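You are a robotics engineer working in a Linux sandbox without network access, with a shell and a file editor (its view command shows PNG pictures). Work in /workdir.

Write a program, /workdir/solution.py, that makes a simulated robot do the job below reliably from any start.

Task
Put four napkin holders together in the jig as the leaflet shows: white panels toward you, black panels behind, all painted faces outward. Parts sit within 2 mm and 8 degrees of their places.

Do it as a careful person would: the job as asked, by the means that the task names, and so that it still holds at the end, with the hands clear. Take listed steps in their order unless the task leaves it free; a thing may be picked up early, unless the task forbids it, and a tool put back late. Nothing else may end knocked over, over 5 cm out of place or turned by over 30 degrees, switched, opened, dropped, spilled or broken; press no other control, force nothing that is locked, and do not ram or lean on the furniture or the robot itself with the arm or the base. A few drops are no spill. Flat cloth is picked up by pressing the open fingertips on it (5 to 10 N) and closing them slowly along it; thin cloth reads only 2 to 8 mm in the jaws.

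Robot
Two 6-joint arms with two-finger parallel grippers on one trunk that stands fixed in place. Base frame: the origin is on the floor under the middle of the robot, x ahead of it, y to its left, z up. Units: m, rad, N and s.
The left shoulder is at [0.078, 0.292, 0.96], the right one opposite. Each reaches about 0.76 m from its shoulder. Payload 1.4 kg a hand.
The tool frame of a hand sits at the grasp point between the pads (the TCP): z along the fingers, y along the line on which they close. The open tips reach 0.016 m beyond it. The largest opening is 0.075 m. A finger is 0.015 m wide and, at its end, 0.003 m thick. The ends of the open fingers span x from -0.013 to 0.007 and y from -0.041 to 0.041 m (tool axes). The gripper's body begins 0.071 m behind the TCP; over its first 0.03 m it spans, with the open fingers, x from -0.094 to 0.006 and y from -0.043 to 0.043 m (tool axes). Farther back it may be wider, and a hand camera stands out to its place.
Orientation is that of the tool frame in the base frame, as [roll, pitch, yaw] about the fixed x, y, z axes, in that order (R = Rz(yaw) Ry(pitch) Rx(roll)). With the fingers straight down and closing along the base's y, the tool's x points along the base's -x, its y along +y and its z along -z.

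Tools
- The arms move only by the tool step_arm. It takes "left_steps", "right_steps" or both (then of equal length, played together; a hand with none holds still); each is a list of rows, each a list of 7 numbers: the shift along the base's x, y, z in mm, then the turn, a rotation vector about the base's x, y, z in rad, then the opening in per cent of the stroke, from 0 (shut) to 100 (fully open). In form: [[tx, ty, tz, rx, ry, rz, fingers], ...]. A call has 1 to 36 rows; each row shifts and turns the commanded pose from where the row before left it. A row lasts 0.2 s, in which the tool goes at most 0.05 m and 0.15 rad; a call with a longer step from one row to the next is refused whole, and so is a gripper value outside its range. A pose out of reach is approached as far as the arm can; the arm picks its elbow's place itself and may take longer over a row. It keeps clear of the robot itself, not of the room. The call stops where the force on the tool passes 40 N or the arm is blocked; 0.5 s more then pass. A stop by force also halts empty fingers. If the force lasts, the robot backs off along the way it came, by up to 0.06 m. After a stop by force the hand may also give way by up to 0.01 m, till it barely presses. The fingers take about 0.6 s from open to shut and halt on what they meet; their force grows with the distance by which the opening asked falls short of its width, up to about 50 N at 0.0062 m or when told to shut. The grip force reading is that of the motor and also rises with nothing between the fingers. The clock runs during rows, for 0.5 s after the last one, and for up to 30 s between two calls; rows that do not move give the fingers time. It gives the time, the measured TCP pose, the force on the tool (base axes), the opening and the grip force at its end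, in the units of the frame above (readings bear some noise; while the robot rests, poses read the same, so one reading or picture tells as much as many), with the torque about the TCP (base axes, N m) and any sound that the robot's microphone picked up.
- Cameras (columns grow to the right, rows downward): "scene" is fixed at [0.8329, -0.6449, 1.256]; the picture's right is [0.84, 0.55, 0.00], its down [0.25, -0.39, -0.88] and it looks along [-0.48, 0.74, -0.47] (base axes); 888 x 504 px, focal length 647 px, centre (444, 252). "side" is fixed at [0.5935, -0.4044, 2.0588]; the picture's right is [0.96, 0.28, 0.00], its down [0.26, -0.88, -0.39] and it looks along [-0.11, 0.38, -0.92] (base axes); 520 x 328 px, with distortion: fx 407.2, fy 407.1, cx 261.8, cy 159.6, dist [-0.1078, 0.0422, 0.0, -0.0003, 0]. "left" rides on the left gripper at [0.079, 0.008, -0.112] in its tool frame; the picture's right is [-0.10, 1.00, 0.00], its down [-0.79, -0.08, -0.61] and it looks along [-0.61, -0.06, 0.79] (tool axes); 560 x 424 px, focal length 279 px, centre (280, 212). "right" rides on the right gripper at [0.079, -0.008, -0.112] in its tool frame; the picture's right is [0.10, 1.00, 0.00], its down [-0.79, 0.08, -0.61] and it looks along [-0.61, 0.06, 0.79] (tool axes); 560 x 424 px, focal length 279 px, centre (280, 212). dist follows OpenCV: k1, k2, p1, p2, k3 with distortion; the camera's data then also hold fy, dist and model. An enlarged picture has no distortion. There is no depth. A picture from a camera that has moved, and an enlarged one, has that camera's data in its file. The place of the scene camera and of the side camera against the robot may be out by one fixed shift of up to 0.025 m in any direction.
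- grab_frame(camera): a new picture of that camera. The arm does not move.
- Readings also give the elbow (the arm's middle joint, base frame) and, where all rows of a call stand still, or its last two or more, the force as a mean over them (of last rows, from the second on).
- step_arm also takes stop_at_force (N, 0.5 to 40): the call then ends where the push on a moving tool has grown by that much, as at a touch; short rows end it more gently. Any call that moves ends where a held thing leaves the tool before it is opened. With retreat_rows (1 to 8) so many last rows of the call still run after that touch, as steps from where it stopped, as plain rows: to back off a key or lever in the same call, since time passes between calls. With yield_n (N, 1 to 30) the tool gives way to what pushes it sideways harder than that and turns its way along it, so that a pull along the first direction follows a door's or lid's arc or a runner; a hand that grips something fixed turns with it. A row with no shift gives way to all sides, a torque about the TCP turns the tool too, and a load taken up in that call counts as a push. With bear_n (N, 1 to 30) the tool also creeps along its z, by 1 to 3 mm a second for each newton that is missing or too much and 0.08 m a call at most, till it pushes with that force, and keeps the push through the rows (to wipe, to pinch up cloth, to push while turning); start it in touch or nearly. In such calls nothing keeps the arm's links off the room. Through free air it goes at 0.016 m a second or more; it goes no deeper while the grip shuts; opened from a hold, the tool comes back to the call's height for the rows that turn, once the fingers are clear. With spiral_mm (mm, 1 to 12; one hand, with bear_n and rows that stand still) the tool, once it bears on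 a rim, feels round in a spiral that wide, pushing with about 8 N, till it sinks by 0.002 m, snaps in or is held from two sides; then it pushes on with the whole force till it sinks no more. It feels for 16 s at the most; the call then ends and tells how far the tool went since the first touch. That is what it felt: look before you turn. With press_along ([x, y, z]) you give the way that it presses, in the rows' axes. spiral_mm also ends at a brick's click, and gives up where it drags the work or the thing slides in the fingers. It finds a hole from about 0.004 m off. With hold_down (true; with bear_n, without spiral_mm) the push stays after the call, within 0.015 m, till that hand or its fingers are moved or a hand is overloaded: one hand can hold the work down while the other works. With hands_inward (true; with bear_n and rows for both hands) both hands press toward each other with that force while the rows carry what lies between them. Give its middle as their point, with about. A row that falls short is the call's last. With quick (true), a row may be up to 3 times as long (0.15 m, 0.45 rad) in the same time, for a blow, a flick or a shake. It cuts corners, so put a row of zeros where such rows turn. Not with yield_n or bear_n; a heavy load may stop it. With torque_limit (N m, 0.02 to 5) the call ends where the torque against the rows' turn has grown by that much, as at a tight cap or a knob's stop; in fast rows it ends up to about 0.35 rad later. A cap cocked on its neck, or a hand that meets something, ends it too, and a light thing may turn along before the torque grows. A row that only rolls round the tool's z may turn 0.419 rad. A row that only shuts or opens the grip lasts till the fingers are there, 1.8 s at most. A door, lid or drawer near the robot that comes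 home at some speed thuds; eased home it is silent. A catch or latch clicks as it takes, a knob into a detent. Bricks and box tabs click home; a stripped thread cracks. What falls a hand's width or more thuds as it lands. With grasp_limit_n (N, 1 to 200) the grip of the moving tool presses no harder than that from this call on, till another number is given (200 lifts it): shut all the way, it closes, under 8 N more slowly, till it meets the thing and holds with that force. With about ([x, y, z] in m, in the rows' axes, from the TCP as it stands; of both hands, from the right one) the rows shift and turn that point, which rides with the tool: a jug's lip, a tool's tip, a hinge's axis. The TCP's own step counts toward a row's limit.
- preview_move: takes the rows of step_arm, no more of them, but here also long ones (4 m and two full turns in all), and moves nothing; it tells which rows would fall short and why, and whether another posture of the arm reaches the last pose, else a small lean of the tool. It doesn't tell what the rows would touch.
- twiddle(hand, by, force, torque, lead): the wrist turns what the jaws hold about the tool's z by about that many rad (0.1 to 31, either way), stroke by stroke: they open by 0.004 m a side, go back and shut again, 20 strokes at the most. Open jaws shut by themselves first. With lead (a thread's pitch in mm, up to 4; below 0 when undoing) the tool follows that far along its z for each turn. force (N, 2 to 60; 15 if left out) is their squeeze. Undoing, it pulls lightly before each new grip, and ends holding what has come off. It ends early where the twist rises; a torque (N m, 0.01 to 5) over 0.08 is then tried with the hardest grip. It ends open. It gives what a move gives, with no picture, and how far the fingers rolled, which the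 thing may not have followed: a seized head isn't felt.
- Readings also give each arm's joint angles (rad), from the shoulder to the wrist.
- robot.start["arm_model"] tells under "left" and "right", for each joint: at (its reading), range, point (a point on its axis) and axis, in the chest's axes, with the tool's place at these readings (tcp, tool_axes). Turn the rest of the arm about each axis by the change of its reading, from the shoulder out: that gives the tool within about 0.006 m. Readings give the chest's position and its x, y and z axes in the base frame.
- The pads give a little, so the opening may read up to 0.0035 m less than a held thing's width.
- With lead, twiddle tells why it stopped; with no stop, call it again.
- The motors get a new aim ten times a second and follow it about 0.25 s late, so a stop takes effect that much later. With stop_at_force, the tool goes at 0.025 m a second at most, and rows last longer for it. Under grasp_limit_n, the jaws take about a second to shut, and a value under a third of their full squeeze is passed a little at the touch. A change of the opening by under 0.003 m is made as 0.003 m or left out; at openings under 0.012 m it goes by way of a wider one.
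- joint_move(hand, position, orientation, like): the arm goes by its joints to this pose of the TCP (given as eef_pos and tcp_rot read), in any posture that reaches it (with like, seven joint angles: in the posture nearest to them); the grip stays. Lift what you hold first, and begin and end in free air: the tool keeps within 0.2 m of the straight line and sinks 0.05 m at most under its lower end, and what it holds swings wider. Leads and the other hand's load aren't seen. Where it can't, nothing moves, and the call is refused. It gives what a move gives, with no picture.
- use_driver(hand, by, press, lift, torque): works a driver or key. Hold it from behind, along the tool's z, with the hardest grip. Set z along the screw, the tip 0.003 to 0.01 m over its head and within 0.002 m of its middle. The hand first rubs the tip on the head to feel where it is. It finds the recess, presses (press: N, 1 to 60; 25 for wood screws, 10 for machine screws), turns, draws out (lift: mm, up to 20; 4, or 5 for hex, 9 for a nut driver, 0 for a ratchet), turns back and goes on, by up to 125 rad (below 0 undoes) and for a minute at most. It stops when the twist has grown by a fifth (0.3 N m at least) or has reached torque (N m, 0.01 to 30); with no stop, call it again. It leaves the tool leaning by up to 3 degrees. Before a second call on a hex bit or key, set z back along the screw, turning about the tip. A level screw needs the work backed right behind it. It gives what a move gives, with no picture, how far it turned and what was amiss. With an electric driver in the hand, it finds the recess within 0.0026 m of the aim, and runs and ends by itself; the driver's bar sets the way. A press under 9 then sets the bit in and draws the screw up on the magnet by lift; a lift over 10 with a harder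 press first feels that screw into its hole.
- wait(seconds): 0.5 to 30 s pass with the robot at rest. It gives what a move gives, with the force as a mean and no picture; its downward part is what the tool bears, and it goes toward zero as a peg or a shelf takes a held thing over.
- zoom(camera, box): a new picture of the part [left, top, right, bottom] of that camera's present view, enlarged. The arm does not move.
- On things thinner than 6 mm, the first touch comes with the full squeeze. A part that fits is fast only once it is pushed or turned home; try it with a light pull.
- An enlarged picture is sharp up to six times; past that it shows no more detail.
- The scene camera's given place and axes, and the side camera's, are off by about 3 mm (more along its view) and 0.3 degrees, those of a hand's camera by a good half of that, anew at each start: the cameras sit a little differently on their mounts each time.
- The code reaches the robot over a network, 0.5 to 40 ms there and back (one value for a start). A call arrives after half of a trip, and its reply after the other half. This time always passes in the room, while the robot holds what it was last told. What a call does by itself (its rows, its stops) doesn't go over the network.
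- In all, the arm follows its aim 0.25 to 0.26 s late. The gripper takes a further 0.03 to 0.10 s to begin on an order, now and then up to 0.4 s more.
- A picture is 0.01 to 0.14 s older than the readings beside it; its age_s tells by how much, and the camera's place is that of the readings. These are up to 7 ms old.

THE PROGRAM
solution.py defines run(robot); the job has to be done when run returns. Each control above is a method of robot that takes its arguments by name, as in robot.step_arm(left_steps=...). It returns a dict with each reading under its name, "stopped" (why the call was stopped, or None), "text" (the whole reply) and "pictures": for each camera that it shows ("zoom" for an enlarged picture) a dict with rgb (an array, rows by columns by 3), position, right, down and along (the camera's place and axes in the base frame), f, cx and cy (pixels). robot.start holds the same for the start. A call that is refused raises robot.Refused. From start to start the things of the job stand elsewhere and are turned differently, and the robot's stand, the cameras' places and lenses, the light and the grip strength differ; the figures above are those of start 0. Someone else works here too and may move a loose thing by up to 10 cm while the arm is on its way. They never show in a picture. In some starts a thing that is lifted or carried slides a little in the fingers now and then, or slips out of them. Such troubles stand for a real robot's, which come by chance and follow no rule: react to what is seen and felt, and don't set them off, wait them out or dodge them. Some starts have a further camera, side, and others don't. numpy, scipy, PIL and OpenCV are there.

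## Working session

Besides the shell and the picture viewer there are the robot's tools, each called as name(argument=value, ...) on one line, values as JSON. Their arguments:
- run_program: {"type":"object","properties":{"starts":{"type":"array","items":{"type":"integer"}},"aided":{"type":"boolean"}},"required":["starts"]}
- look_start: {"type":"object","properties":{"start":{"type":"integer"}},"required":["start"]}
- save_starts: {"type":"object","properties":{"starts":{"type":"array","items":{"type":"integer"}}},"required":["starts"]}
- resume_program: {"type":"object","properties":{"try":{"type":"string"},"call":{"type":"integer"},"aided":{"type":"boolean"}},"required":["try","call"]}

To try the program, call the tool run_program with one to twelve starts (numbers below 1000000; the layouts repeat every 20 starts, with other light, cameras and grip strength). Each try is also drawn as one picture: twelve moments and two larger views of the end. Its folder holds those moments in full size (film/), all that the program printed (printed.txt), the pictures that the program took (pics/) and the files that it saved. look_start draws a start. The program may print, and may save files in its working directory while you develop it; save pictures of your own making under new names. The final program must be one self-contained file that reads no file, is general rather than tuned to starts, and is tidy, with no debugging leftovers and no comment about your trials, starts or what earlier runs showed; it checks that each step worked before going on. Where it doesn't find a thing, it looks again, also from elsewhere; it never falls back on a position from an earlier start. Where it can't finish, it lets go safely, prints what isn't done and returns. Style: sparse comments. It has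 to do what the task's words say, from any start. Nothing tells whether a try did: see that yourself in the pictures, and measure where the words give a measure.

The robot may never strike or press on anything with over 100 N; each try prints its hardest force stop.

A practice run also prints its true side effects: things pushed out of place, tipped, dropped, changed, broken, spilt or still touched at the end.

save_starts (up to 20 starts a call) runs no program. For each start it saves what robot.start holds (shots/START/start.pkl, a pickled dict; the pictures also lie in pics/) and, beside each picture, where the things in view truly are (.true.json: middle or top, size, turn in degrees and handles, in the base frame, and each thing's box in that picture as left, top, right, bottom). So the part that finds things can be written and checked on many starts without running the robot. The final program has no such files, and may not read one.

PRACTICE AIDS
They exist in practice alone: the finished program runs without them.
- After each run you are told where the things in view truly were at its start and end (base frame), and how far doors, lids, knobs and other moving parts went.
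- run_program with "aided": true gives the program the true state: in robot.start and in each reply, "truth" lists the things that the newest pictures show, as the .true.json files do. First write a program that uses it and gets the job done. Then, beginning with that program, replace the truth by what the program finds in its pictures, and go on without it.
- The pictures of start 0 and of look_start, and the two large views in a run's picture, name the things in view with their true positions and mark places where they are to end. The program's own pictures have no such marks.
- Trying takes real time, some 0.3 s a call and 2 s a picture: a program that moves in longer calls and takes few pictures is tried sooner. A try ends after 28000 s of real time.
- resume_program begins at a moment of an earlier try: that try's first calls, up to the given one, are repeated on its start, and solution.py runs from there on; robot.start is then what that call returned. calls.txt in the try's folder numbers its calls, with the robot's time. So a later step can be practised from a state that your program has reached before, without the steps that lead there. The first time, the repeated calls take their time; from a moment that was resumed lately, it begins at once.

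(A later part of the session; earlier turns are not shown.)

```bash
cd /workdir && cat parts/c_vision.py parts/d_arm.py
```

```text
# ---------------------------------------------------------------- fitting shapes to pictures

HUES = np.float32(2.2 * np.eye(3) - 0.5)


class View:
    """A picture, its lens and the camera's pose."""

    def __init__(self, picture):
        self.rgb = np.ascontiguousarray(picture["rgb"][..., :3], np.float32)
        self.size = np.array(self.rgb.shape[1::-1])
        self.f = picture["f"]
        self.centre = np.array([picture["cx"], picture["cy"]]) - 0.5
        axes = np.array([picture[k] for k in ("right", "down", "along")]).T
        self.stated = pose(picture["position"], Rotation.from_matrix(axes).as_rotvec())
        self.T = self.stated
        self.covers = []

    def project(self, points):
        local = (np.asarray(points) - self.T[:3, 3]) @ self.T[:3, :3]
        depth = local[..., 2]
        return self.centre + self.f * local[..., :2] / np.maximum(depth, 1e-3)[..., None], depth

    def rays(self, pixels):
        flat = (pixels - self.centre) / self.f
        return flat @ self.T[:3, :2].T + self.T[:3, 2]

    def box(self, points, least=100):
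        """The part of the picture, in its own proportions, that holds these points."""
        pixels = np.clip(self.project(points)[0], 0, self.size)
        extent = self.size * np.clip((np.ptp(pixels, axis=0) / self.size).max() * 1.15, least / self.size[0], 1)
        corner = np.clip((pixels.min(0) + pixels.max(0) - extent) / 2, 0, self.size - extent)
        return np.r_[corner, corner + extent]

    def holds(self, pixels, margin=0):
        return np.all((pixels >= margin) & (pixels <= self.size - 1 - margin), axis=-1)

    def sample(self, pixels, blur=0.0):
        image = cv2.GaussianBlur(self.rgb, (0, 0), blur) if blur else self.rgb
        return cv2.remap(image, pixels.astype(np.float32), None, cv2.INTER_LINEAR, borderMode=cv2.BORDER_REPLICATE)

    def cast(self, pixels, bodies):
        """Depth, colour and index of the body that each pixel meets first."""
        flat = pixels.reshape(-1, 2)
        rays = self.rays(flat)
        depth = np.where(rays[:, 2] < 0, self.T[2, 3] / np.maximum(-rays[:, 2], 1e-9), 1e9)
        colour = np.tile(np.float32(GREEN), (len(flat), 1))
        owner = np.full(len(flat), -1)
        for index, body in enumerate(bodies):
            eye = carry(inv(body.T), self.T[:3, 3])
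            for solid in body.solids:
                corners, ahead = self.project(carry(body.T, solid.corners))
                if ahead.max() <= 0:
                    continue
                near = np.arange(len(flat))
                if ahead.min() > 1e-3:
                    low, high = corners.min(0), corners.max(0)
                    if np.any(high < -50) or np.any(low > self.size + 50):
                        continue
                    x, y = flat.T
                    near = np.flatnonzero((x >= low[0]) & (x <= high[0]) & (y >= low[1]) & (y <= high[1]))
                slope = rays[near] @ (body.T[:3, :3] @ solid.normals.T)
                reach = (solid.offsets - solid.normals @ eye) / np.where(slope == 0, 1e-12, slope)
                entry = np.where(slope < 0, reach, -np.inf)
                first = entry.max(1)
                hit = (first > 0) & (first < depth[near]) & (first <= np.where(slope >= 0, reach, np.inf).min(1))
                depth[near[hit]] = first[hit]
                colour[near[hit]] = solid.colours[entry[hit].argmax(1)]
                owner[near[hit]] = index
        shape = pixels.shape[:-1]
        return depth.reshape(shape), colour.reshape(*shape, 3), owner.reshape(shape)

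    def shows(self, points, bodies, slack=1 * MM):
        pixels, depth = self.project(points)
        free = self.cast(pixels, bodies + self.covers)[0] > depth - slack
        return free & self.holds(pixels) & (depth > 0.02)


def outline(view, body, spacing):
    """Points on the edges of a body that face the camera, and the edges' directions."""
    points, tangents = [np.zeros((0, 3))], [np.zeros((0, 3))]
    eye = carry(inv(body.T), view.T[:3, 3])
    for solid in body.solids:
        if not len(solid.edges):
            continue
        facing = solid.normals @ eye > solid.offsets
        edges = solid.edges[facing[solid.edges[:, 2]] | facing[solid.edges[:, 3]]]
        corners = carry(body.T, solid.corners)
        pixels, depth = view.project(corners)
        for a, b in edges[:, :2]:
            length = min(norm(pixels[a] - pixels[b]), 3000)
            if max(depth[a], depth[b]) > 0.02 and length > 7:
                count = max(1, round(length / spacing))
                share = (np.arange(count) + 0.5) / count
                points.append(corners[a] + share[:, None] * (corners[b] - corners[a]))
                tangents.append(np.tile(corners[b] - corners[a], (count, 1)))
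    return np.vstack(points), np.vstack(tangents)


class Edges:
    """Visible edge points of some bodies, with how well the picture matches at each sideways slip."""

    def __init__(self, view, targets, scene, reach, spacing=9):
        self.view = view
        step = max(0.5, reach / 20)
        found = [outline(view, body, spacing) for body in targets]
        points, tangents = (np.vstack(part) for part in zip(*found))
        seen = view.shows(points, scene, 0.4 * MM) & view.holds(view.project(points)[0], 5)
        points, tangents = points[seen], tangents[seen]
        pixels = view.project(points)[0]
        along = view.project(points + 1e-4 * tangents / norm(tangents, axis=1)[:, None])[0] - pixels
        along /= norm(along, axis=1)[:, None] + 1e-12
        across = along[:, ::-1] * [1, -1]

        window = np.hanning(18)[1:-1]
        line = pixels[:, None] + across[:, None] * (np.arange(-8, 9) * step)[:, None]
        _, colour, owner = view.cast(line, scene + view.covers)
        expected = np.diff(gaussian_filter1d(colour @ HUES, 1.6, axis=1, mode="nearest"), axis=1)
        power = np.einsum("nkc,k->n", expected ** 2, window)
        keep = (power > 150) & np.all(owner < len(scene), axis=1)
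        self.points, self.pixels, self.across = points[keep], pixels[keep], across[keep]

        count = int(np.ceil(reach / step))
        self.step, self.slips = step, np.arange(-count, count + 1) * step
        self.match = self.strength = np.zeros((0, len(self.slips)))
        if not keep.any():
            return
        line = self.pixels[:, None] + self.across[:, None] * (np.arange(-8 - count, 9 + count) * step)[:, None]
        sideways = along[keep][:, None] * 2
        profile = view.sample(np.vstack([line - sideways, line, line + sideways]), 1.2 * step)
        profile = np.diff(profile.reshape(3, *line.shape[:2], 3).mean(0) @ HUES, axis=1)
        frames = np.lib.stride_tricks.sliding_window_view(profile, 16, axis=1)
        unit = expected[keep] * window[:, None] / np.sqrt(power[keep])[:, None, None]
        self.strength = np.einsum("nsck,nkc->ns", frames, unit)
        energy = np.einsum("nsck,k->ns", frames ** 2, window)
        self.match = self.strength / np.sqrt(energy + 12 + 0.02 * power[keep, None])

    def jacobian(self, pivot):
        """Sideways slip of each point, in pixels, for a nudge about the pivot."""
        view = self.view
        depth = view.project(self.points)[1]
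        axial = np.einsum("nk,nk->n", self.across, self.pixels - view.centre)
        pull = (view.f * self.across @ view.T[:3, :2].T - axial[:, None] * view.T[:3, 2]) / depth[:, None]
        return np.hstack([pull, np.cross(self.points - pivot, pull)])

    def peaks(self):
        """The best slip of each point and its weight."""
        middle = self.strength[:, 1:-1]
        summit = (middle >= self.strength[:, :-2]) & (middle > self.strength[:, 2:])
        merit = np.where(summit, self.match[:, 1:-1] - 0.2 * (self.slips[1:-1] / self.slips[-1]) ** 2, -1)
        best = merit.argmax(1) + 1
        rows = np.arange(len(best))
        low, top, high = (self.strength[rows, best + k] for k in (-1, 0, 1))
        fine = np.clip(0.5 * (high - low) / np.maximum(2 * top - low - high, 1e-9), -0.5, 0.5)
        weight = np.clip((self.match[rows, best] - 0.4) / 0.4, 0, 1) * summit[rows, best - 1]
        return self.slips[best] + fine * self.step, weight


def vote(sets, pivot, prior):
    """The nudge within the prior that most edge points agree on."""
    root = np.linalg.cholesky(prior + 1e-14 * np.eye(6))
    J = np.vstack([e.jacobian(pivot) / e.step for e in sets]) @ root
    table = np.vstack([np.clip(e.match, 0, None) ** 2 for e in sets])
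    table = np.pad(table, ((0, 0), (1, 1)))
    pick = np.linspace(0, len(J) - 1, min(len(J), 300)).astype(int)
    J, table = np.float32(J[pick]), table[pick]
    _, gains, axes = np.linalg.svd(J / math.sqrt(len(J)), full_matrices=False)
    middles = np.arange(len(J)) * table.shape[1] + table.shape[1] // 2

    def best(tries, width, count):
        wide = np.float32(gaussian_filter1d(maximum_filter1d(table, width, axis=1), width / 3, axis=1))
        slips = np.clip(np.rint(np.float32(tries) @ J.T), -(table.shape[1] // 2), table.shape[1] // 2)
        score = wide.ravel()[slips.astype(np.int32) + middles].mean(1) - 0.002 * (tries ** 2).sum(1)
        return tries[np.argsort(-score)[:count]]

    count = int(np.clip(40 * np.prod(np.maximum(gains, 1)), 1000, 20000))
    tries = best(random.normal(size=(count, 6)) * np.minimum(1.3, gains) @ axes, 5, 60)
    for width in (5, 5, 3, 3, 3, 3, 1, 1, 1):
        jitter = random.normal(size=(15 * len(tries), 6)) * np.minimum(0.7, 0.25 * (width + 0.5) / gains) @ axes
        tries = best(np.vstack([tries, np.repeat(tries, 15, axis=0) + jitter]), width, 20 + 8 * width)
    return root @ tries[0]


class Fit:
    """Outcome of a fit: how many of the visible edge points agree, and what they pin down."""

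    def __init__(self, count=0, total=0, information=None):
        self.count, self.total, self.share, self.information = count, total, count / max(total, 1), information


def fit(views, targets, scene, mover, put, prior, spacing):
    """Align the targets' edges with the pictures by giving the mover, a body or a view, new poses through put."""
    start, sense = mover.T, -1 if mover in views else 1
    sets = [Edges(view, targets, scene, 2, 2 * spacing) for view in views]
    J = np.vstack([e.jacobian(start[:3, 3]) for e in sets])
    if len(J) < 6:
        return Fit()
    doubt = np.percentile(np.sqrt(np.einsum("ni,ij,nj->n", J, prior, J)), 80)
    for scale in (1, 0.3):
        if doubt * scale > (1.5 if scale == 1 else 2.5):
            sets = [Edges(view, targets, scene, np.clip(3 * doubt * scale, 8, 70), 1.3 * spacing) for view in views]
            if sum(len(e.points) for e in sets) < 6:
                return Fit()
            put(nudged(mover.T, sense * vote(sets, mover.T[:3, 3], prior * scale ** 2)))
    stiffness = inv(prior)
    for reach in (8, 5, 3) if doubt > 6 else (5, 3):
        sets = [Edges(view, targets, scene, reach, spacing) for view in views]
        J = sense * np.vstack([e.jacobian(mover.T[:3, 3]) for e in sets])
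        if len(J) < 6:
            return Fit()
        slip, merit = (np.concatenate(part) for part in zip(*(e.peaks() for e in sets)))
        step = np.zeros(6)
        for width in np.geomspace(reach / 2, 0.5, 8):
            weight = merit / (1 + ((slip - J @ step) / width) ** 2) ** 2
            weight /= 0.5 ** 2 + weight.sum() * 0.06 ** 2
            information = J.T @ (J * weight[:, None])
            step = np.linalg.solve(information + stiffness, J.T @ (weight * slip) - stiffness @ gap(start, mover.T))
        put(nudged(mover.T, step))
    good = (abs(slip - J @ step) < np.maximum(1.0, 0.2 * MM * norm(J[:, :3], axis=1))) & (merit > 0.3)
    return Fit(good.sum(), len(good), information)


def fit_body(views, body, scene, prior):
    scene = scene if body in scene else scene + [body]
    return fit(views, [body], scene, body, lambda T: setattr(body, "T", T), prior, 6)


def fit_camera(view, targets, scene, prior):
    """Correct the camera's pose. What rides with the camera goes along."""
    def put(T):
        for cover in view.covers:
            if cover.rides:
                cover.T = T @ inv(view.T) @ cover.T
        view.T = T

    return fit([view], targets, scene, view, put, prior, 9)

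# ---------------------------------------------------------------- the arms

SHOULDER, UPPER, FORE, LINK, FLANGE = 0.02, 0.264, 0.25224, 0.074, shift(0.044, 0, 0.1662)
# The elbow stays bent: stretched out, the arm reads its joints' friction as large forces.
LOWEST = np.array([-2.0, -1.45, 0.43, -1.22, -1.45, -1.99])
HIGHEST = np.array([2.0, 1.98, 2.72, 1.72, 1.45, 1.99])
LEVERS = np.array([0.5, 0.5, 0.4, 0.25, 0.2, 0.12])
STROKE = 0.075
TRANSIT = 12 * MM
PALM_SKIN = np.vstack([skin(solid, 30 * MM) for solid in PALM])
LINK_SKINS = [skin(solid, 60 * MM) for solid in LINKS]
FINGER_SKIN = np.vstack([skin(solid, step * MM) for solid, step in zip(finger_solids(0), (9, 16, 30))])


def forward(q):
    """Frames of upper arm, forearm, wrist and tool, from the arm's root."""
    swing, lift, elbow, pitch, yaw, roll = np.moveaxis(q, -1, 0)
    upper = rot("z", swing) @ shift(SHOULDER) @ rot("y", lift)
    fore = upper @ shift(z=UPPER) @ rot("y", elbow)
    wrist = fore @ shift(z=FORE) @ rot("y", pitch) @ shift(z=LINK)
    return upper, fore, wrist, wrist @ rot("x", yaw) @ rot("z", roll) @ FLANGE


def inverse(T):
    """Joint angles for tool poses; out of reach the elbow comes out negative."""
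    x, y, z = np.moveaxis((T @ inv(FLANGE))[..., :3, 3], -1, 0)
    swing = np.arctan2(y, x)
    M = rot("z", -swing) @ T
    tip = np.arctan2(M[..., 0, 2], M[..., 2, 2]) % (2 * math.pi)
    out, up = np.hypot(x, y) - SHOULDER - LINK * np.sin(tip), z - LINK * np.cos(tip)
    cosine = (out ** 2 + up ** 2 - UPPER ** 2 - FORE ** 2) / (2 * UPPER * FORE)
    elbow = np.arccos(np.clip(cosine, -1, 1)) + np.minimum(1 - cosine, 0)
    lift = np.arctan2(out, up) - np.arctan2(FORE * np.sin(elbow), UPPER + FORE * np.cos(elbow))
    yaw, roll = -np.arcsin(np.clip(M[..., 1, 2], -1, 1)), np.arctan2(M[..., 1, 0], M[..., 1, 1])
    return np.stack([swing, lift, elbow, tip - lift - elbow, yaw, roll], -1)


def leeway(q):
    """How far joint angles are from their nearest limit."""
    return np.minimum(q - LOWEST, HIGHEST - q).min(-1)


def hand_skin(opening):
    """Points on a hand, and the room that each needs: least at the fingertips."""
    finger = FINGER_SKIN + [0, opening / 2, 0]
    points = np.vstack([finger, finger * [1, -1, 1], PALM_SKIN])
    return points, np.clip(0.09 * (15 * MM - points[:, 2]), 0, 8 * MM)


def damped(step):
    """A correction with its small parts cut down, since each move scatters by about as much."""
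    return step * (1 - 0.45 * np.exp(-(step / np.repeat([2.5 * MM, 0.6 * DEG], 3)) ** 2))


class Rig:
    """Kalman filter for where the station stands and how each arm differs from its readings.

    Each arm has joint offsets, sag under its own weight, play that changes as it moves, and a tool offset.
    """
    PLAY = np.array([0.2, 0.15, 0.2, 0.25, 0.3, 0.3]) * DEG
    BACKLASH = np.array([0.15, 0.03, 0.03, 0.05, 0.3, 0.15]) * DEG

    def __init__(self, station, rough):
        arm = np.r_[[2.2 * DEG] * 6, [0.8 * DEG] * 3, self.PLAY, [1 * MM] * 3, [0.2 * DEG] * 3]
        self.station, self.state = station, np.zeros(48)
        place, turn = (25 * MM, 3 * DEG) if rough else (13 * MM, 0.5 * DEG)
        self.cov = np.diag(np.r_[place, place, 2 * MM, 0.05 * DEG, 0.05 * DEG, turn, arm, arm] ** 2)

    def floor(self, state=None):
        """The robot's base frame, seen from the station."""
        return inv(nudged(self.station, (self.state if state is None else state)[:6]))

    @staticmethod
    def slant(q, own):
        lift, fore, tip = (np.sin(q[..., 1:k].sum(-1)) for k in (2, 3, 4))
        loads = np.stack([0.6 * lift + 0.4 * fore, fore, tip], -1)
        return own[:6] + own[9:15] + (loads * own[6:9]) @ np.eye(6)[1:4]

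    def frames(self, arm, q, state=None):
        own = (self.state if state is None else state)[arm.block]
        root = self.floor(state) @ arm.root
        *links, tool = (root @ T for T in forward(q + self.slant(q, own)))
        return *links, tool @ pose(own[15:18], own[18:])

    def joints(self, arm, tool):
        own = self.state[arm.block]
        q = inverse(inv(self.floor() @ arm.root) @ tool @ inv(pose(own[15:18], own[18:])))
        reading = q - self.slant(q - self.slant(q, own), own)
        reading[..., 2] = np.where(q[..., 2] > 0.1, reading[..., 2], np.minimum(q[..., 2], reading[..., 2]))
        return reading

    def moved(self, arm, change):
        play = np.arange(9, 15) + arm.block.start
        keep = np.ones(len(self.state))
        keep[play] = np.exp(-abs(change) / 0.4 - norm(change) / 2)
        self.state *= keep
        self.cov *= np.outer(keep, keep)
        self.cov[play, play] += (1 - keep[play] ** 2) * self.PLAY ** 2 + np.minimum(abs(change), self.BACKLASH) ** 2

    def sensitivity(self, arm):
        """How the hand camera's pose depends on the state."""
        def camera(state):
            return self.frames(arm, arm.q, state)[-1] @ arm.mount

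        H, plain = np.zeros((6, len(self.state))), camera(0 * self.state)
        for k in np.r_[:6, arm.block]:
            H[:, k] = gap(plain, camera(1e-5 * np.eye(len(self.state))[k])) / 1e-5
        return H

    def loosened(self, arm, angle):
        play, cov = np.arange(9, 15) + arm.block.start, self.cov.copy()
        cov[play, play] += angle ** 2
        return cov

    def absorb(self, arm, cov, H, camera, information):
        gain = cov @ H.T @ inv(np.eye(6) + information @ H @ cov @ H.T) @ information
        before = self.state
        for _ in range(4):
            self.state = before + gain @ (gap(arm.tool @ arm.mount, camera) + H @ (self.state - before))
        cov = cov - gain @ H @ cov
        self.cov = (cov + cov.T) / 2


class Arm:
    def __init__(self, cell, side):
        self.cell, self.robot, self.side = cell, cell.robot, side
        sign = 1 if side == "left" else -1
        self.block = slice(6, 27) if side == "left" else slice(27, 48)
        self.root = cell.chest @ shift(0.06, 0.3 * sign)
        self.rest = np.array([0.35 * sign, -0.2, 1.5, 1.6, 0, 0])
        self.read(self.robot.start)
        self.lens = View(self.robot.start["pictures"][side])
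        self.mount = inv(self.reading) @ self.lens.stated
        self.asked, self.calibrated = STROKE, False
        self.load = self.grasp = self.width = None
        self.barred = []

    def read(self, reply):
        turn = Rotation.from_euler("xyz", reply[self.side + "_tcp_rot"]).as_rotvec()
        self.reading = pose(reply[self.side + "_eef_pos"], turn)
        self.q = inverse(inv(self.root) @ self.reading)
        self.opening = reply[self.side + "_opening"]

    @property
    def tool(self):
        return self.cell.rig.frames(self, self.q)[-1]

    @property
    def cargo(self):
        return None if self.load is None else carry(inv(self.grasp), self.load.skin)

    def joints(self, tool):
        return self.cell.rig.joints(self, tool)

    def bodies(self, q=None):
        *links, tool = self.cell.rig.frames(self, self.q if q is None else q)
        return [Body(finger_solids(round(self.opening, 3)) + PALM, tool)] + [Body([s], T) for s, T in zip(LINKS, links)]

    def room(self, q, bodies, opening=None, cargo=None):
        """Clearance of the arm at each of these joint angles. Cargo is points that ride with the tool."""
        *links, tool = self.cell.rig.frames(self, q)
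        points, margins = hand_skin(self.opening if opening is None else opening)
        if cargo is not None:
            points, margins = np.vstack([points, cargo]), np.r_[margins, np.zeros(len(cargo))]
        limbs = np.hstack([carry(T, points) for T, points in zip(links[1:], LINK_SKINS[1:])])
        room = clearance(np.hstack([carry(tool, points), limbs]), np.r_[margins, [8 * MM] * limbs.shape[1]], bodies)
        for solid, T in zip(LINKS[:2], links):
            local = carry(inv(T) @ tool, points[points[:, 2] > -0.146][::2])
            room = np.minimum(room, 2 * TRANSIT + 4 * (local @ solid.normals.T - solid.offsets).max(2).min(1))
        for posture in self.barred:
            room = np.minimum(room, abs(q - posture) @ LEVERS - 0.04)
        return room

    # -- moving

    def step(self, rows, **options):
        rows = [[*map(float, row[:3] / MM), *map(float, row[3:]), 100 * (self.asked / STROKE)] for row in np.array(rows)]
        for k in range(0, len(rows), 36):
            reply = self.robot.step_arm(**{self.side + "_steps": rows[k:k + 36]}, **options)
            self.cell.note(reply)
            if reply["stopped"]:
                return reply["stopped"]
        return None

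    def grip(self, opening):
        before, self.asked = self.asked, min(opening, STROKE)
        if self.asked != before:
            self.step(np.zeros((3, 6)))

    def follow(self, tools, pace, **options):
        """Shift and turn the commanded pose as from each of these tool poses to the next."""
        readings, rows = self.root @ forward(self.joints(np.array(tools)))[-1], []
        for change in map(gap, readings, readings[1:]):
            count = 1 + int(max(norm(change[:3]) / pace, norm(change[3:]) / min(12 * pace, 0.08)))
            rows += [change / count] * count
        return self.step(rows, **options)

    def move(self, goal, pace=15 * MM, **options):
        return self.follow([self.tool, goal], pace, **options)

    def balk(self, q):
        """The arm does not get on towards these joint angles: back off, and shun that way for now."""
        ahead = (q - self.q) / (abs(q - self.q) @ LEVERS)
        self.barred.append(self.q + 0.04 * ahead)
        self.sweep(self.q - 0.02 * ahead)
        raise Setback(f"the {self.side} arm is held back")

    def steer(self, goal, look, near, tries=4, **options):
        """Move and look in turns till the tool is near its goal."""
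        for _ in range(tries):
            start = self.tool
            aim = nudged(start, damped(gap(start, goal())))
            stopped = self.move(aim, **options)
            if not stopped and amiss(self.tool, aim) > max(12 * MM, 0.6 * amiss(start, aim)):
                self.balk(self.joints(aim))
            if look:
                look()
            if stopped or amiss(self.tool, goal()) < near:
                break

    def sweep(self, q):
        """Go straight in joint space, easing in and out."""
        change = q - self.q
        count = 2 + int(max(abs(change) @ LEVERS / 0.04, abs(change).sum() / 0.1))
        shares = np.linspace(0, 1, count + 1)
        shares -= 0.4 * np.sin(2 * math.pi * shares) / (2 * math.pi)
        readings = self.root @ forward(self.q + shares[:, None] * change)[-1]
        return self.step(list(map(gap, readings, readings[1:])))

    def route(self, goal):
        """Joint angles to pass on a free way to the goal, or None."""
        cargo, bodies = self.cargo, self.cell.obstacles(self)
        ends = self.room(np.array([self.q, goal]), bodies, cargo=cargo)

        def free(a, b):
            line = np.linspace(a, b, 2 + int(abs(b - a) @ LEVERS / 0.015))
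            need = np.full(len(line), TRANSIT)
            for q, room in zip((self.q, goal), ends):
                need = np.minimum(need, room - 1 * MM + 0.1 * abs(line - q) @ LEVERS)
            return np.all(self.room(line, bodies, cargo=cargo) >= need)

        if free(self.q, goal):
            return [goal]
        for scatter in (0.12, 0.3, 0.6):
            mix = np.clip(random.uniform(-0.3, 1.3, (200, 1)), 0, 1)
            vias = self.q + mix * (goal - self.q) + scatter * (random.normal(size=(200, 6)) - [0, 1, 0, 0, 0, 0])
            vias = vias[leeway(vias) > 0]
            nodes = np.vstack([self.q, goal, vias[self.room(vias, bodies, cargo=cargo) > 1.5 * TRANSIT][:50]])
            lengths = norm((nodes[:, None] - nodes) * LEVERS, axis=2) + 0.05
            lengths[0, 1] = lengths[1, 0] = np.inf
            sound = set()
            for _ in range(120):
                before = dijkstra(lengths, indices=1, return_predecessors=True)[1]
                if before[0] < 0:
                    break
                way = [0]
                while way[-1] != 1:
                    way.append(before[way[-1]])
                for a, b in zip(way, way[1:]):
                    if (a, b) not in sound and not free(nodes[a], nodes[b]):
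                        lengths[a, b] = lengths[b, a] = np.inf
                        break
                    sound.add((a, b))
                else:
                    return nodes[way[1:]]
        return None

    def travel(self, goal, way=None):
        way = self.route(goal) if way is None else way
        if way is None:
            raise Setback(f"no free way for the {self.side} arm")
        for q in way:
            stopped = self.sweep(q)
            if stopped:
                raise Setback(f"the {self.side} arm was stopped on its way: {stopped}")
            if amiss(self.tool, self.cell.rig.frames(self, q)[-1]) > 0.045:
                self.balk(q)
        if abs(goal - self.q) @ LEVERS > 8 * MM:
            self.sweep(goal)

    def park(self):
        if abs(self.rest - self.q) @ LEVERS > 0.04:
            way = self.route(self.rest)
            if way is None:
                self.other.travel(self.other.rest)
            self.travel(self.rest, way)

    # -- looking

    def place_view(self, view):
        tool = self.tool
        view.T = tool @ self.mount
        view.covers = [Body(finger_solids(round(self.opening, 3)) + PALM[:1], tool, rides=True),
                       self.cell.trunk(), *self.other.bodies()]
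        return view

    def shoot(self, box=None):
        return self.place_view(self.cell.shoot(self.side, box))

    def frame(self, points, least=100):
        self.lens.T = self.tool @ self.mount
        return self.lens.box(points, least)

    def calibrate(self):
        """Find the fingertips in the hand's own picture, and from them how the camera is mounted."""
        view = self.shoot([170, 120, 390, 280])
        view.covers = []
        tips = Body(fingertip_solids(self.opening), self.tool)
        result = fit_body([view], tips, self.cell.scene(), spread(2.2, 0.05))
        if result.share > 0.7 and result.count > 40:
            self.mount, self.calibrated = inv(tips.T) @ view.T, True
            self.cell.rig.cov = self.cell.rig.loosened(self, 0.5 * DEG)

    def locate(self, box=None):
        """Take a picture and correct the arm's place by the station's edges in it."""
        cell, rig, view = self.cell, self.cell.rig, self.shoot(box)
        H = rig.sensitivity(self)
        for doubt in (0.03 * DEG, 0.7 * DEG, 1.5 * DEG):
            cov = rig.loosened(self, doubt)
            self.place_view(view).covers += [Body(arm.load.solids, arm.load.T, arm is self) for arm in cell.arms if arm.load]
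            result = fit_camera(view, [cell.station], cell.scene(), H @ cov @ H.T + spread(0.3, 0.06))
            unsure = np.trace((H @ cov @ H.T)[:3, :3]) > (12 * MM) ** 2
            view.placed = result.share > 0.55 and result.count > (170 if unsure else 40)
            if view.placed:
                rig.absorb(self, cov, H, view.T, result.information)
                cell.sync()
            if view.placed or result.total < 80:
                break
        return self.place_view(view)

    def viewpoints(self, target, span=(0.18, 0.3), facing=(0, 0, 1), bodies=()):
        """Joint angles from which the camera has a clear sight of the target points, best first."""
        count, middle = 6000, np.mean(target, axis=0)
        away = facing + random.normal(size=(count, 3)) * random.uniform(0.1, 0.8, (count, 1))
        away /= norm(away, axis=1)[:, None]
        distance = span[0] + (span[1] - span[0]) * random.exponential(0.6, count)
        eye = middle + away * distance[:, None]
        camera = shift(*eye.T) @ rot("z", np.arctan2(away[:, 1], away[:, 0])) @ rot("y", np.arccos(away[:, 2]) - math.pi)
        camera = camera @ rot("z", random.uniform(-math.pi, math.pi, count)) @ rot("x", -0.38)
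        q = self.joints(camera @ inv(self.mount))
        cost = (2 * (1 - away @ facing) + 6 * np.maximum(distance - span[1], 0) + distance
                + 0.4 * abs(q - self.q) @ LEVERS + 0.1 * abs(q[:, 4]))
        order = [k for k in np.argsort(cost) if leeway(q[k]) > 0.05]
        obstacles = self.cell.obstacles(self) + list(bodies)
        for batch in np.array_split(order, len(order) // 100 + 1) if order else []:
            for k, room in zip(batch, self.room(q[batch], obstacles, cargo=self.cargo)):
                sight = np.linspace(eye[k], target, 40)[:-2].reshape(1, -1, 3)
                if room > 1.6 * TRANSIT and away[k] @ facing > 0.3 and clearance(sight, 0, obstacles, 1 * MM)[0] > 0:
                    yield q[k]

    def face(self, target, **wishes):
        """Go where the target points are in sight, and look."""
        draws = itertools.chain.from_iterable(self.viewpoints(target, **wishes) for _ in range(6))
        for q in itertools.islice(draws, 5):
            way = self.route(q)
            if way is not None:
                self.travel(q, way)
                return self.locate()
        raise Setback(f"the {self.side} hand has no view of it")
```

```bash
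cd /workdir && cat parts/e_cell.py
```

```text
# ---------------------------------------------------------------- finding things

TABLE_HEIGHT, TABLE_EDGE = 0.74, -0.195
FIELD = np.stack(np.meshgrid(np.arange(-0.57, 0.57, 0.003), np.arange(-0.23, 0.3, 0.003), 0.012), -1)[:, :, 0]


class Part(Body):
    def __init__(self, kind, T):
        super().__init__(SHAPES[kind], T)
        self.kind, self.skin = kind, SKINS[kind]
        self.racked, self.seat = False, None
        self.half = np.array([50, 25, 2.75] if kind == "base" else [50, 34.5, 1.45]) * MM

    @property
    def top(self):
        """The frame of the face that looks up."""
        return max((self.T @ face for face in FACES[self.kind]), key=lambda T: T[2, 2])

    @property
    def underside(self):
        """Points all over the lower face, in the frame of the top."""
        return grid(np.linspace(-1, 1, 25), np.linspace(-1, 1, 13), -1).T * (self.half * [1, 1, 2] - [1.5 * MM, 1.5 * MM, 0])

    def level(self):
        """The nearest pose in which the faces are level."""
        top = self.top
        return shift(*top[:3, 3]) @ rot("z", math.atan2(top[1, 0], top[0, 0])) @ inv(top) @ self.T


def matches(layers, points, reach, count):
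    """Level poses, best first, at which score maps are high on some areas of a pattern and low on others.

    A layer is a map and a function that gives these two areas from the pattern's |x| and |y|.
    """
    pitch = points[0, 1, 0] - points[0, 0, 0]
    x, y = np.meshgrid(*[np.arange(-int(reach / pitch), int(reach / pitch) + 1) * pitch] * 2)
    angles = np.arange(0, math.pi, 5 * DEG)
    merits = np.zeros((len(angles), *points.shape[:2]))
    for merit, c, s in zip(merits, np.cos(angles), np.sin(angles)):
        for score, areas in layers:
            high, low = areas(abs(c * x + s * y), abs(c * y - s * x))
            kernel = 0.65 * high / high.sum() - 0.35 * low / low.sum()
            merit += cv2.filter2D(np.float32(score), -1, kernel, borderType=cv2.BORDER_CONSTANT)
    for _ in range(count):
        k, row, column = np.unravel_index(merits.argmax(), merits.shape)
        yield shift(*points[row, column]) @ rot("z", angles[k]), merits[k, row, column]
        merits[:, norm(points - points[row, column], axis=2) < 0.04] = -1


def framed(half_length, half_width, band):
    def areas(x, y):
        beyond = np.maximum(x - half_length, y - half_width)
        return beyond < 0, (beyond >= 0) & (beyond < band)
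    return areas


def bare_table(x, y):
    covered = (y < 0.092) & ((x < 0.135) | (abs(x - 0.23) < 0.063) | (abs(x - 0.375) < 0.045))
    return (x < 0.47) & (y < 0.15) & ~covered, covered


def tone(rgb):
    """Colour features in which shade counts for less than hue."""
    r, g, b = np.moveaxis(np.log(np.asarray(rgb) + 10.0), -1, 0)
    return np.stack([r - g, b - g, 0.5 * g], -1)


def likeness(seen, expected, colour):
    """From -1 where a pixel looks as expected to 1 where it has this colour."""
    seen, expected, colour = tone(seen), tone(expected), tone(colour)
    contrast = ((colour - expected) ** 2).sum(-1)
    score = (((seen - expected) ** 2).sum(-1) - ((seen - colour) ** 2).sum(-1)) / (contrast + 1e-6)
    return np.clip(1.5 * score, -1, 1) * (contrast > 0.04)


def balanced(view):
    """The picture, scaled so that the table has its usual green."""
    pixels = view.rgb[::4, ::4].reshape(-1, 3)
    green = pixels[(pixels[:, 1] > 1.2 * pixels[:, 0]) & (pixels[:, 1] > 1.12 * pixels[:, 2]) & (pixels[:, 1] > 40)]
    return GREEN / np.percentile(green, 60, axis=0) if len(green) > 100 else np.ones(3)


def streaks(image):
    """For each of twelve bearings, how plainly a straight edge runs through each pixel."""
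    x, y = np.meshgrid(*[np.arange(-12, 13)] * 2)
    shade, strength = np.log(image + 15), []
    for bearing in np.arange(12) * 15 * DEG:
        c, s = math.cos(bearing), math.sin(bearing)
        kernel = (c * y - s * x) * np.exp(-((c * y - s * x) / 1.6) ** 2 - ((c * x + s * y) / 9) ** 2)
        strength.append(norm(cv2.filter2D(shade, -1, kernel / kernel[kernel > 0].sum()), axis=2))
    strength = np.array(strength)
    return np.clip(strength / 0.2 - 0.8, 0, 1) * (strength > 0.8 * strength.max(0))


class Traces:
    """The edges in a picture that the known things do not account for."""
    MOOT = 0.25

    def __init__(self, view, scene):
        pixels = np.stack(np.meshgrid(*(np.arange(n, dtype=float) for n in view.size)), -1)
        self.view = view
        self.depth, colour, owner = view.cast(pixels, scene + view.covers)
        beyond = view.T[1, 3] + self.depth * view.rays(pixels)[..., 1] < TABLE_EDGE - 0.02
        foreign = maximum_filter((owner == 1) | (owner >= len(scene)) | beyond, 9)
        moot = maximum_filter(streaks(colour) > 0.3, (1, 7, 7)) | foreign
        fresh = np.float32(streaks(view.rgb) * ~moot)
        self.maps = {width: np.maximum(uniform_filter(maximum_filter(fresh, (1, width, width)), (1, width // 2, width // 2)),
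                                       self.MOOT * moot) for width in (19, 11, 5)}

    def match(self, corners, width):
        """How well the picture bears out each of these outlines."""
        share = (np.arange(6)[:, None] + 0.5) / 6
        pixels, depth = self.view.project(corners)
        points = np.float32(np.concatenate([pixels, depth[..., None]], -1))
        sides = np.roll(points, -1, axis=1) - points
        bearing = np.rint(np.arctan2(sides[..., 1], sides[..., 0]) / (15 * DEG)).astype(int)[..., None] % 12
        points = points[:, :, None] + share * sides[:, :, None]
        column, row = np.moveaxis(np.clip(points[..., :2], 0, self.view.size - 1).astype(int), -1, 0)
        shown = self.view.holds(points[..., :2]) & (points[..., 2] < self.depth[row, column] + 4 * MM)
        return np.where(shown, self.maps[width][bearing, row, column], self.MOOT).mean((1, 2))


def outlines(traces, half, spots):
    """Poses, best first, of a rectangle with these half sides that lies or leans near the spots and fits the traces."""
    corners = np.array([(1, 1, 0), (-1, 1, 0), (-1, -1, 0), (1, -1, 0)]) * half

    def merit(poses, width):
        points = carry(poses, corners)
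        floating = np.maximum(abs(points[..., 2].min(1) - 0.012) - 0.014, 0)
        return sum(trace.match(points, width) for trace in traces) - 30 * floating

    poses = []
    for batch in np.array_split(spots, len(spots) // 20000):
        heading, spin = random.uniform(-math.pi, math.pi, (2, len(batch)))
        tries = rot("z", heading) @ rot("x", random.uniform(0, 1.25, len(batch)) ** 2)
        tries = tries @ rot("z", np.where(random.uniform(size=len(batch)) < 0.5, 0, spin))
        tries[:, :3, 3] = batch - carry(tries, corners)[..., 2].min(1, keepdims=True) * [0, 0, 1]
        poses.append(tries[np.argsort(-merit(tries, 19))[:60]])
    poses = np.vstack(poses)
    for width, count in ((19, 400), (11, 150), (5, 60)):
        for _ in range(6):
            steps = random.normal(size=(len(poses), 24, 6)) * random.uniform(size=(len(poses), 24, 1)) * width
            steps[:, 0] = 0
            tries = np.repeat(poses, 24, axis=0)
            tries[:, :3, 3] += steps[..., :3].reshape(-1, 3) * 0.4 * MM
            tries[:, :3, :3] = Rotation.from_rotvec(steps[..., 3:].reshape(-1, 3) * 0.6 * DEG).as_matrix() @ tries[:, :3, :3]
            merits = merit(tries, width).reshape(-1, 24)
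            poses = tries[np.arange(len(poses)) * 24 + merits.argmax(1)]
        poses = poses[np.argsort(-merits.max(1))[:count]]
    while len(poses):
        yield poses[0]
        same = (norm((poses - poses[0])[:, :3, 3], axis=1) < 0.01) & (abs(poses[:, :3, 2] @ poses[0, :3, 2]) > 0.97)
        poses = poses[~same]


def looks_right(part, views, scene):
    """Whether the pictures show paint and raw board on those faces of a part that should have them."""
    votes = [np.zeros(0, bool)]
    for view, (face, raw) in itertools.product(views, zip(FACES[part.kind], (False, True))):
        points = carry(part.T @ face, grid(np.linspace(-0.85, 0.85, 12), np.linspace(-0.8, 0.8, 8), 0).T * part.half)
        points = points[view.shows(points, scene + [part])]
        sight = (view.T - part.T @ face)[:3, 3]
        if len(points) > 20 and (part.T @ face)[:3, 2] @ sight > 0.25 * norm(sight):
            r, _, b = (view.sample(view.project(points)[0][None])[0] * balanced(view)).T
            votes.append(np.full(len(points), (np.mean(r + 8 > 1.55 * (b + 8)) > 0.7) == raw))
    votes = np.concatenate(votes)
    return len(votes) > 0 and votes.mean() > 0.7


class Cell:
    """The robot, and all that is known of what stands before it."""

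    def __init__(self, robot):
        self.robot, self.rig, self.parts = robot, None, []
        self.chest = shift(*robot.start["chest position"])
        self.unseen = np.ones(FIELD.shape[:2])
        self.station = Body(station_solids())
        self.leaflet = Body(leaflet_solids(330), shift(y=0.11))
        self.arms = left, right = Arm(self, "left"), Arm(self, "right")
        left.other, right.other = right, left
        for kind, x in (("white", -0.23), ("black", 0.23)):
            for y in (-0.072, -0.024, 0.024, 0.072):
                self.parts.append(Part(kind, shift(x, y, 0.0115)))
                self.parts[-1].racked = True

    def note(self, reply):
        for arm in self.arms:
            before = arm.q
            arm.read(reply)
            if self.rig:
                self.rig.moved(arm, arm.q - before)
        self.sync()
        for arm in self.arms:
            if arm.load and arm.opening < max(1 * MM, arm.width - 8 * MM):
                part, arm.load = arm.load, None
                self.lose(part)

    def forget(self, part):
        """Count a part as missing, most likely near where it last was."""
        self.parts.remove(part)
        self.unseen = 0.1 + np.exp(-(norm(FIELD[..., :2] - part.T[:2, 3], axis=2) / 0.1) ** 2) * 5

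    def lose(self, part):
        self.forget(part)
        raise Setback(f"a {part.kind} part is no longer where it was")

    def wait(self, seconds):
        self.note(self.robot.wait(seconds=seconds))

    def sync(self):
        for arm in self.arms:
            if arm.load:
                arm.load.T = arm.tool @ inv(arm.grasp)

    def shoot(self, camera, box=None):
        if box is None:
            return View(self.robot.grab_frame(camera=camera)["pictures"][camera])
        return View(self.robot.zoom(camera=camera, box=[float(x) for x in box])["pictures"]["zoom"])

    def scene(self, *without):
        held = [arm.load for arm in self.arms]
        return [self.station, self.leaflet] + [part for part in self.parts if part not in held + list(without)]

    def trunk(self):
        return Body(TRUNK, self.rig.floor() @ self.chest)

    def obstacles(self, arm, *without):
        load = [arm.other.load] if arm.other.load and arm.other.load not in without else []
        return self.scene(*without) + [self.trunk()] + arm.other.bodies() + load

    def spot_station(self, view, doubt):
        """The station's pose in the robot's base frame, if this picture shows it."""
        points = np.stack(np.meshgrid(np.arange(0.1, 1.0, 0.005), np.arange(-0.8, 0.8, 0.005), TABLE_HEIGHT + 0.014), -1)
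        points, view.T = points[:, :, 0], view.stated
        pixels, depth = view.project(points)
        r, g, b = np.moveaxis(view.sample(pixels) * balanced(view), -1, 0)
        wood = (r > 1.05 * g) & (g > 0.7 * r) & (b < 0.65 * r) & (r > 90)
        shown = view.holds(pixels) & (depth > 0)
        layers = [(np.where(wood, 1, -1) * shown, framed(0.135, 0.095, 0.03)),
                  (np.where((g > 1.15 * r) & (g > 1.1 * b), 1.5, -1.5) * shown, bare_table)]
        for T, _ in matches(layers, points, 0.5, 4):
            T = T @ shift(z=-0.014) @ rot("z", 0 if T[:2, 1] @ T[:2, 3] > 0 else math.pi)
            view.T = inv(T) @ view.stated
            whole = Body(self.station.solids + [moved(solid, part.T) for part in self.parts for solid in part.solids])
            for prior in (doubt, spread(3, 1)):
                result = fit_body([view], whole, [], prior)
            found = T @ whole.T
            if result.share > 0.45 and result.count > 120:
                return shift(*found[:2, 3], TABLE_HEIGHT) @ rot("z", math.atan2(found[1, 0], found[0, 0]))
        return None

    def find_station(self):
        station = self.spot_station(View(self.robot.start["pictures"]["scene"]), spread(12, (0.4, 0.4, 2)))
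        rough = station is None
        for swing in (0, -0.5, 0.5):
            for arm in self.arms:
                if station is None:
                    arm.sweep(arm.rest * [0, 1, 1, 1, 1, 1] + [swing, 0.2, -0.2, -0.3, 0, 0])
                    station = self.spot_station(self.shoot(arm.side), spread(10, 3))
        if station is None:
            raise Setback("the jig is not to be seen")
        self.rig = Rig(station, rough)

    def scene_view(self):
        view = self.shoot("scene")
        view.T = self.rig.floor() @ view.stated
        view.covers = [body for arm in self.arms for body in arm.bodies()] + [self.trunk()]
        view.placed = fit_camera(view, [self.station], self.scene(), spread(14, 0.4)).share > 0.45
        return view

    def find_leaflet(self, views):
        x, y, yaw = grid(np.arange(-0.16, 0.17, 0.01), np.arange(0.09, 0.33, 0.008), np.arange(-24, 25, 3) * DEG)
        tries = shift(x, y) @ rot("z", yaw)
        along, up = grid(np.linspace(-0.2, 0.2, 9), [0.03, 0.1, 0.2, 0.35, 0.6])
        face = np.c_[along, up * 0.134, up * 0.265]
        beside = np.vstack([face[abs(along) > 0.19] * [1.1, 1, 1], face[up < 0.05] * [1, 0, 0] - [0, 0.01, 0]])
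        merit = 0
        for view in views:
            pixels = np.stack(np.meshgrid(*(np.arange(0, n, 4.0) for n in view.size)), -1)
            score = likeness(view.sample(pixels) * balanced(view), GREEN, PAPER) * (view.cast(pixels, view.covers)[2] < 0)
            for points, sign in ((face, 1), (beside, -1)):
                pixels, depth = view.project(carry(tries, points))
                column, row = np.moveaxis(np.clip(pixels, 0, view.size - 4).astype(int) // 4, -1, 0)
                merit += sign * (score[row, column] * view.holds(pixels) * (depth > 0)).mean(1)
        scene, most = [body for body in self.scene() if body is not self.leaflet], 30
        for T in (tries[np.argmax(merit)], self.leaflet.T):
            leaflet = Body(leaflet_solids(), T)
            result = fit_body(views, leaflet, scene, spread((12, 6, 0.5), (0.2, 0.2, 2)))
            if result.share > 0.4 and result.count > most:
                self.leaflet, most = leaflet, result.count

    def loose(self, kind=None):
        return [part for part in self.scene()[2:] if not part.seat and kind in (None, part.kind)]

    def refit(self, part, views, priors, others=()):
        """Correct a part's pose from pictures: True if it is there, False if it is gone, None if it is hidden.

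        Wider priors and other poses to start from are tried only where the first fit is poor.
        """
        before, scene, best = part.T, self.scene(), None
        # An empty pocket has the outline of a lying base.
        least, count = 0.6 if part.kind == "base" and part in scene else 0.45, 20
        for k, (part.T, prior) in enumerate([(before, prior) for prior in priors] + [(T, priors[-1]) for T in others]):
            result = fit_body(views, part, scene, prior)
            if result.share > least and result.count > count:
                best, least, count = part.T, result.share + 0.1, result.count
                if result.share > (0.65 if k < len(priors) else 0.85):
                    break
        part.T = before if best is None else best
        return True if best is not None else False if result.total > 30 and result.share < 0.33 else None

    def ground(self, part, view):
        """One picture tells distance poorly: slide a lying part along the line of sight till it rests on something."""
        if part.top[2, 2] > math.cos(1.5 * DEG):
            part.T = part.level()
        sight = (part.top - view.T)[:3, 3]
        if part.top[2, 2] < 0.8 or sight[2] > -0.2 * norm(sight):
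            return
        slides = np.arange(5, -5, -0.25)[:, None] * MM * sight / sight[2]
        touching = clearance(carry(part.top, part.underside) + slides[:, None], 0, self.scene(part)) < 0.1 * MM
        if touching.any() and not touching[0]:
            before, part.T = part.T, shift(*slides[touching.argmax()]) @ part.T
            if not self.refit(part, [view], [spread((2, 2, 0.1), (0.1, 0.1, 2))]):
                part.T = before

    def missing(self):
        return [kind for kind in SHAPES if sum(part.kind == kind for part in self.parts) < 4]

    def try_lying(self, view, kind, face, T):
        """The part of this kind that lies with this face up about where the picture shows T, if there is one."""
        ray = np.r_[(T - view.T)[:3, 3] / (T - view.T)[2, 3], 0, 0, 0]
        best, most = None, 55
        for turn in [0] if kind == "base" else [0, math.pi]:
            for height in np.arange(0.003, 0.04, 0.001):
                part = Part(kind, nudged(T, ray * (height - T[2, 3])) @ rot("z", turn) @ inv(face))
                if clearance(carry(part.T, part.skin)[None], 0, self.scene()[:1] + self.loose("base"))[0] > -0.5 * MM:
                    break
            fit_body([view], part, self.scene(), spread((4, 4, 1), (8, 8, 4), T) + np.outer(ray, ray) * (6 * MM) ** 2)
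            result = fit_body([view], part, self.scene(), spread(2, 4))
            known = clearance((part.T @ face)[None, None, :3, 3], 0, self.parts)[0] < 2 * MM
            if result.share > (0.7 if kind == "base" else 0.6) and result.count > most and not known:
                best, most = part, result.count
        return best

    def discover(self, view):
        """Update the loose parts from this picture; returns where it shows the table well."""
        for part in self.loose():
            if not part.racked and self.refit(part, [view], [spread(2, 2), spread(5, 5)]) is False:
                self.parts.remove(part)
        pixels, depth = view.project(FIELD)
        _, expected, owner = view.cast(pixels, self.scene() + view.covers)
        visible = view.holds(pixels) & (depth > 0) & (owner < len(self.scene())) & (owner != 1)
        seen = view.sample(pixels) * balanced(view)
        for kind in self.missing():
            areas = framed(0.05, 0.025 if kind == "base" else 0.035, 0.012)
            for face, colour in zip(FACES[kind], (PAINT.get(kind, WHITE), RAW)):
                for T, merit in matches([(likeness(seen, expected, colour) * visible, areas)], FIELD, 0.081, 5):
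                    if merit < 0.33 or kind not in self.missing():
                        break
                    self.parts += filter(None, [self.try_lying(view, kind, face, T)])
        for part in self.loose():
            if not part.racked and view.shows(part.top[None, :3, 3], self.scene())[0]:
                self.ground(part, view)
        return cv2.erode(np.uint8(visible), np.ones((17, 17))) > 0

    def rummage(self, views, around):
        """Seek the missing parts by their outlines, however they lie or lean."""
        scene = self.scene()
        traces = [Traces(view, scene) for view in views]
        spots = around * [1, 1, 0] + random.uniform((-0.13, -0.13, 0), (0.13, 0.13, 0.022), (200000, 3))
        for kind in self.missing():
            part, best, most = Part(kind, np.eye(4)), None, 70
            middle = FACES[kind][0] @ shift(z=-part.half[2])
            for T in itertools.islice(outlines(traces, part.half, spots), 5):
                for flip, turn in itertools.product((0, math.pi), [0] if kind == "base" else (0, math.pi)):
                    part.T = T @ rot("x", flip) @ rot("z", turn) @ inv(middle)
                    if not looks_right(part, views, scene):
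                        continue
                    for prior in (spread(3, 4), spread(1, 1.5)):
                        result = fit_body(views, part, scene, prior)
                    free = clearance(carry(part.T, part.skin)[None], 0, scene)[0] > -3 * MM
                    known = clearance((part.T @ middle)[None, None, :3, 3], 0, self.parts)[0] < 2 * MM
                    if free and not known and result.share > 0.6 and result.count * result.share > most:
                        best, most = part.T, result.count * result.share
            if best is not None:
                self.parts.append(Part(kind, best))

    def nearest_arms(self, point):
        return sorted(self.arms, key=lambda arm: norm((self.rig.floor() @ arm.root)[:2, 3] - point[:2]))

    def search(self):
        """Look over the table for the missing parts, first where they are most likely."""
        for _ in range(14):
            if not self.missing():
                return
            worth = cv2.GaussianBlur(self.unseen * (FIELD[..., 1] < 0.2), (0, 0), 20, borderType=cv2.BORDER_CONSTANT)
            spot = FIELD[np.unravel_index(worth.argmax(), worth.shape)]
            self.unseen *= np.where(norm(FIELD - spot, axis=2) < 0.08, 0.5, 1)
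            for arm in self.nearest_arms(spot):
                try:
                    arm.other.park()
                    view = arm.face([spot * [1, 1, 0] + [0, 0, 0.04]], span=(0.23, 0.3))
                except Setback:
                    continue
                self.unseen *= np.where(self.discover(view), 0.2, 1)
                break
        if self.missing():
            raise Setback(f"a {self.missing()[0]} part is not to be found")

    def survey(self):
        """Find the jig and the leaflet, and teach each hand's camera where it is."""
        self.find_station()
        views = [view for view in [self.scene_view()] if view.placed]
        if views:
            self.find_leaflet(views)
        for arm in self.nearest_arms(np.zeros(3))[::-1]:
            for attempt in range(4):
                arm.other.park()
                view = arm.face([[0, 0, 0.04]], span=(0.3, 0.36))
                if view.placed and not arm.calibrated:
                    self.discover(view)
                    arm.calibrate()
                    view = arm.locate()
                if view.placed and (arm.calibrated or attempt > 1):
                    break
            else:
                raise Setback(f"the {arm.side} hand's camera does not make out the jig")
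            views.append(view)
            self.find_leaflet(views)
            self.unseen *= np.where(self.discover(view), 0.2, 1)
```

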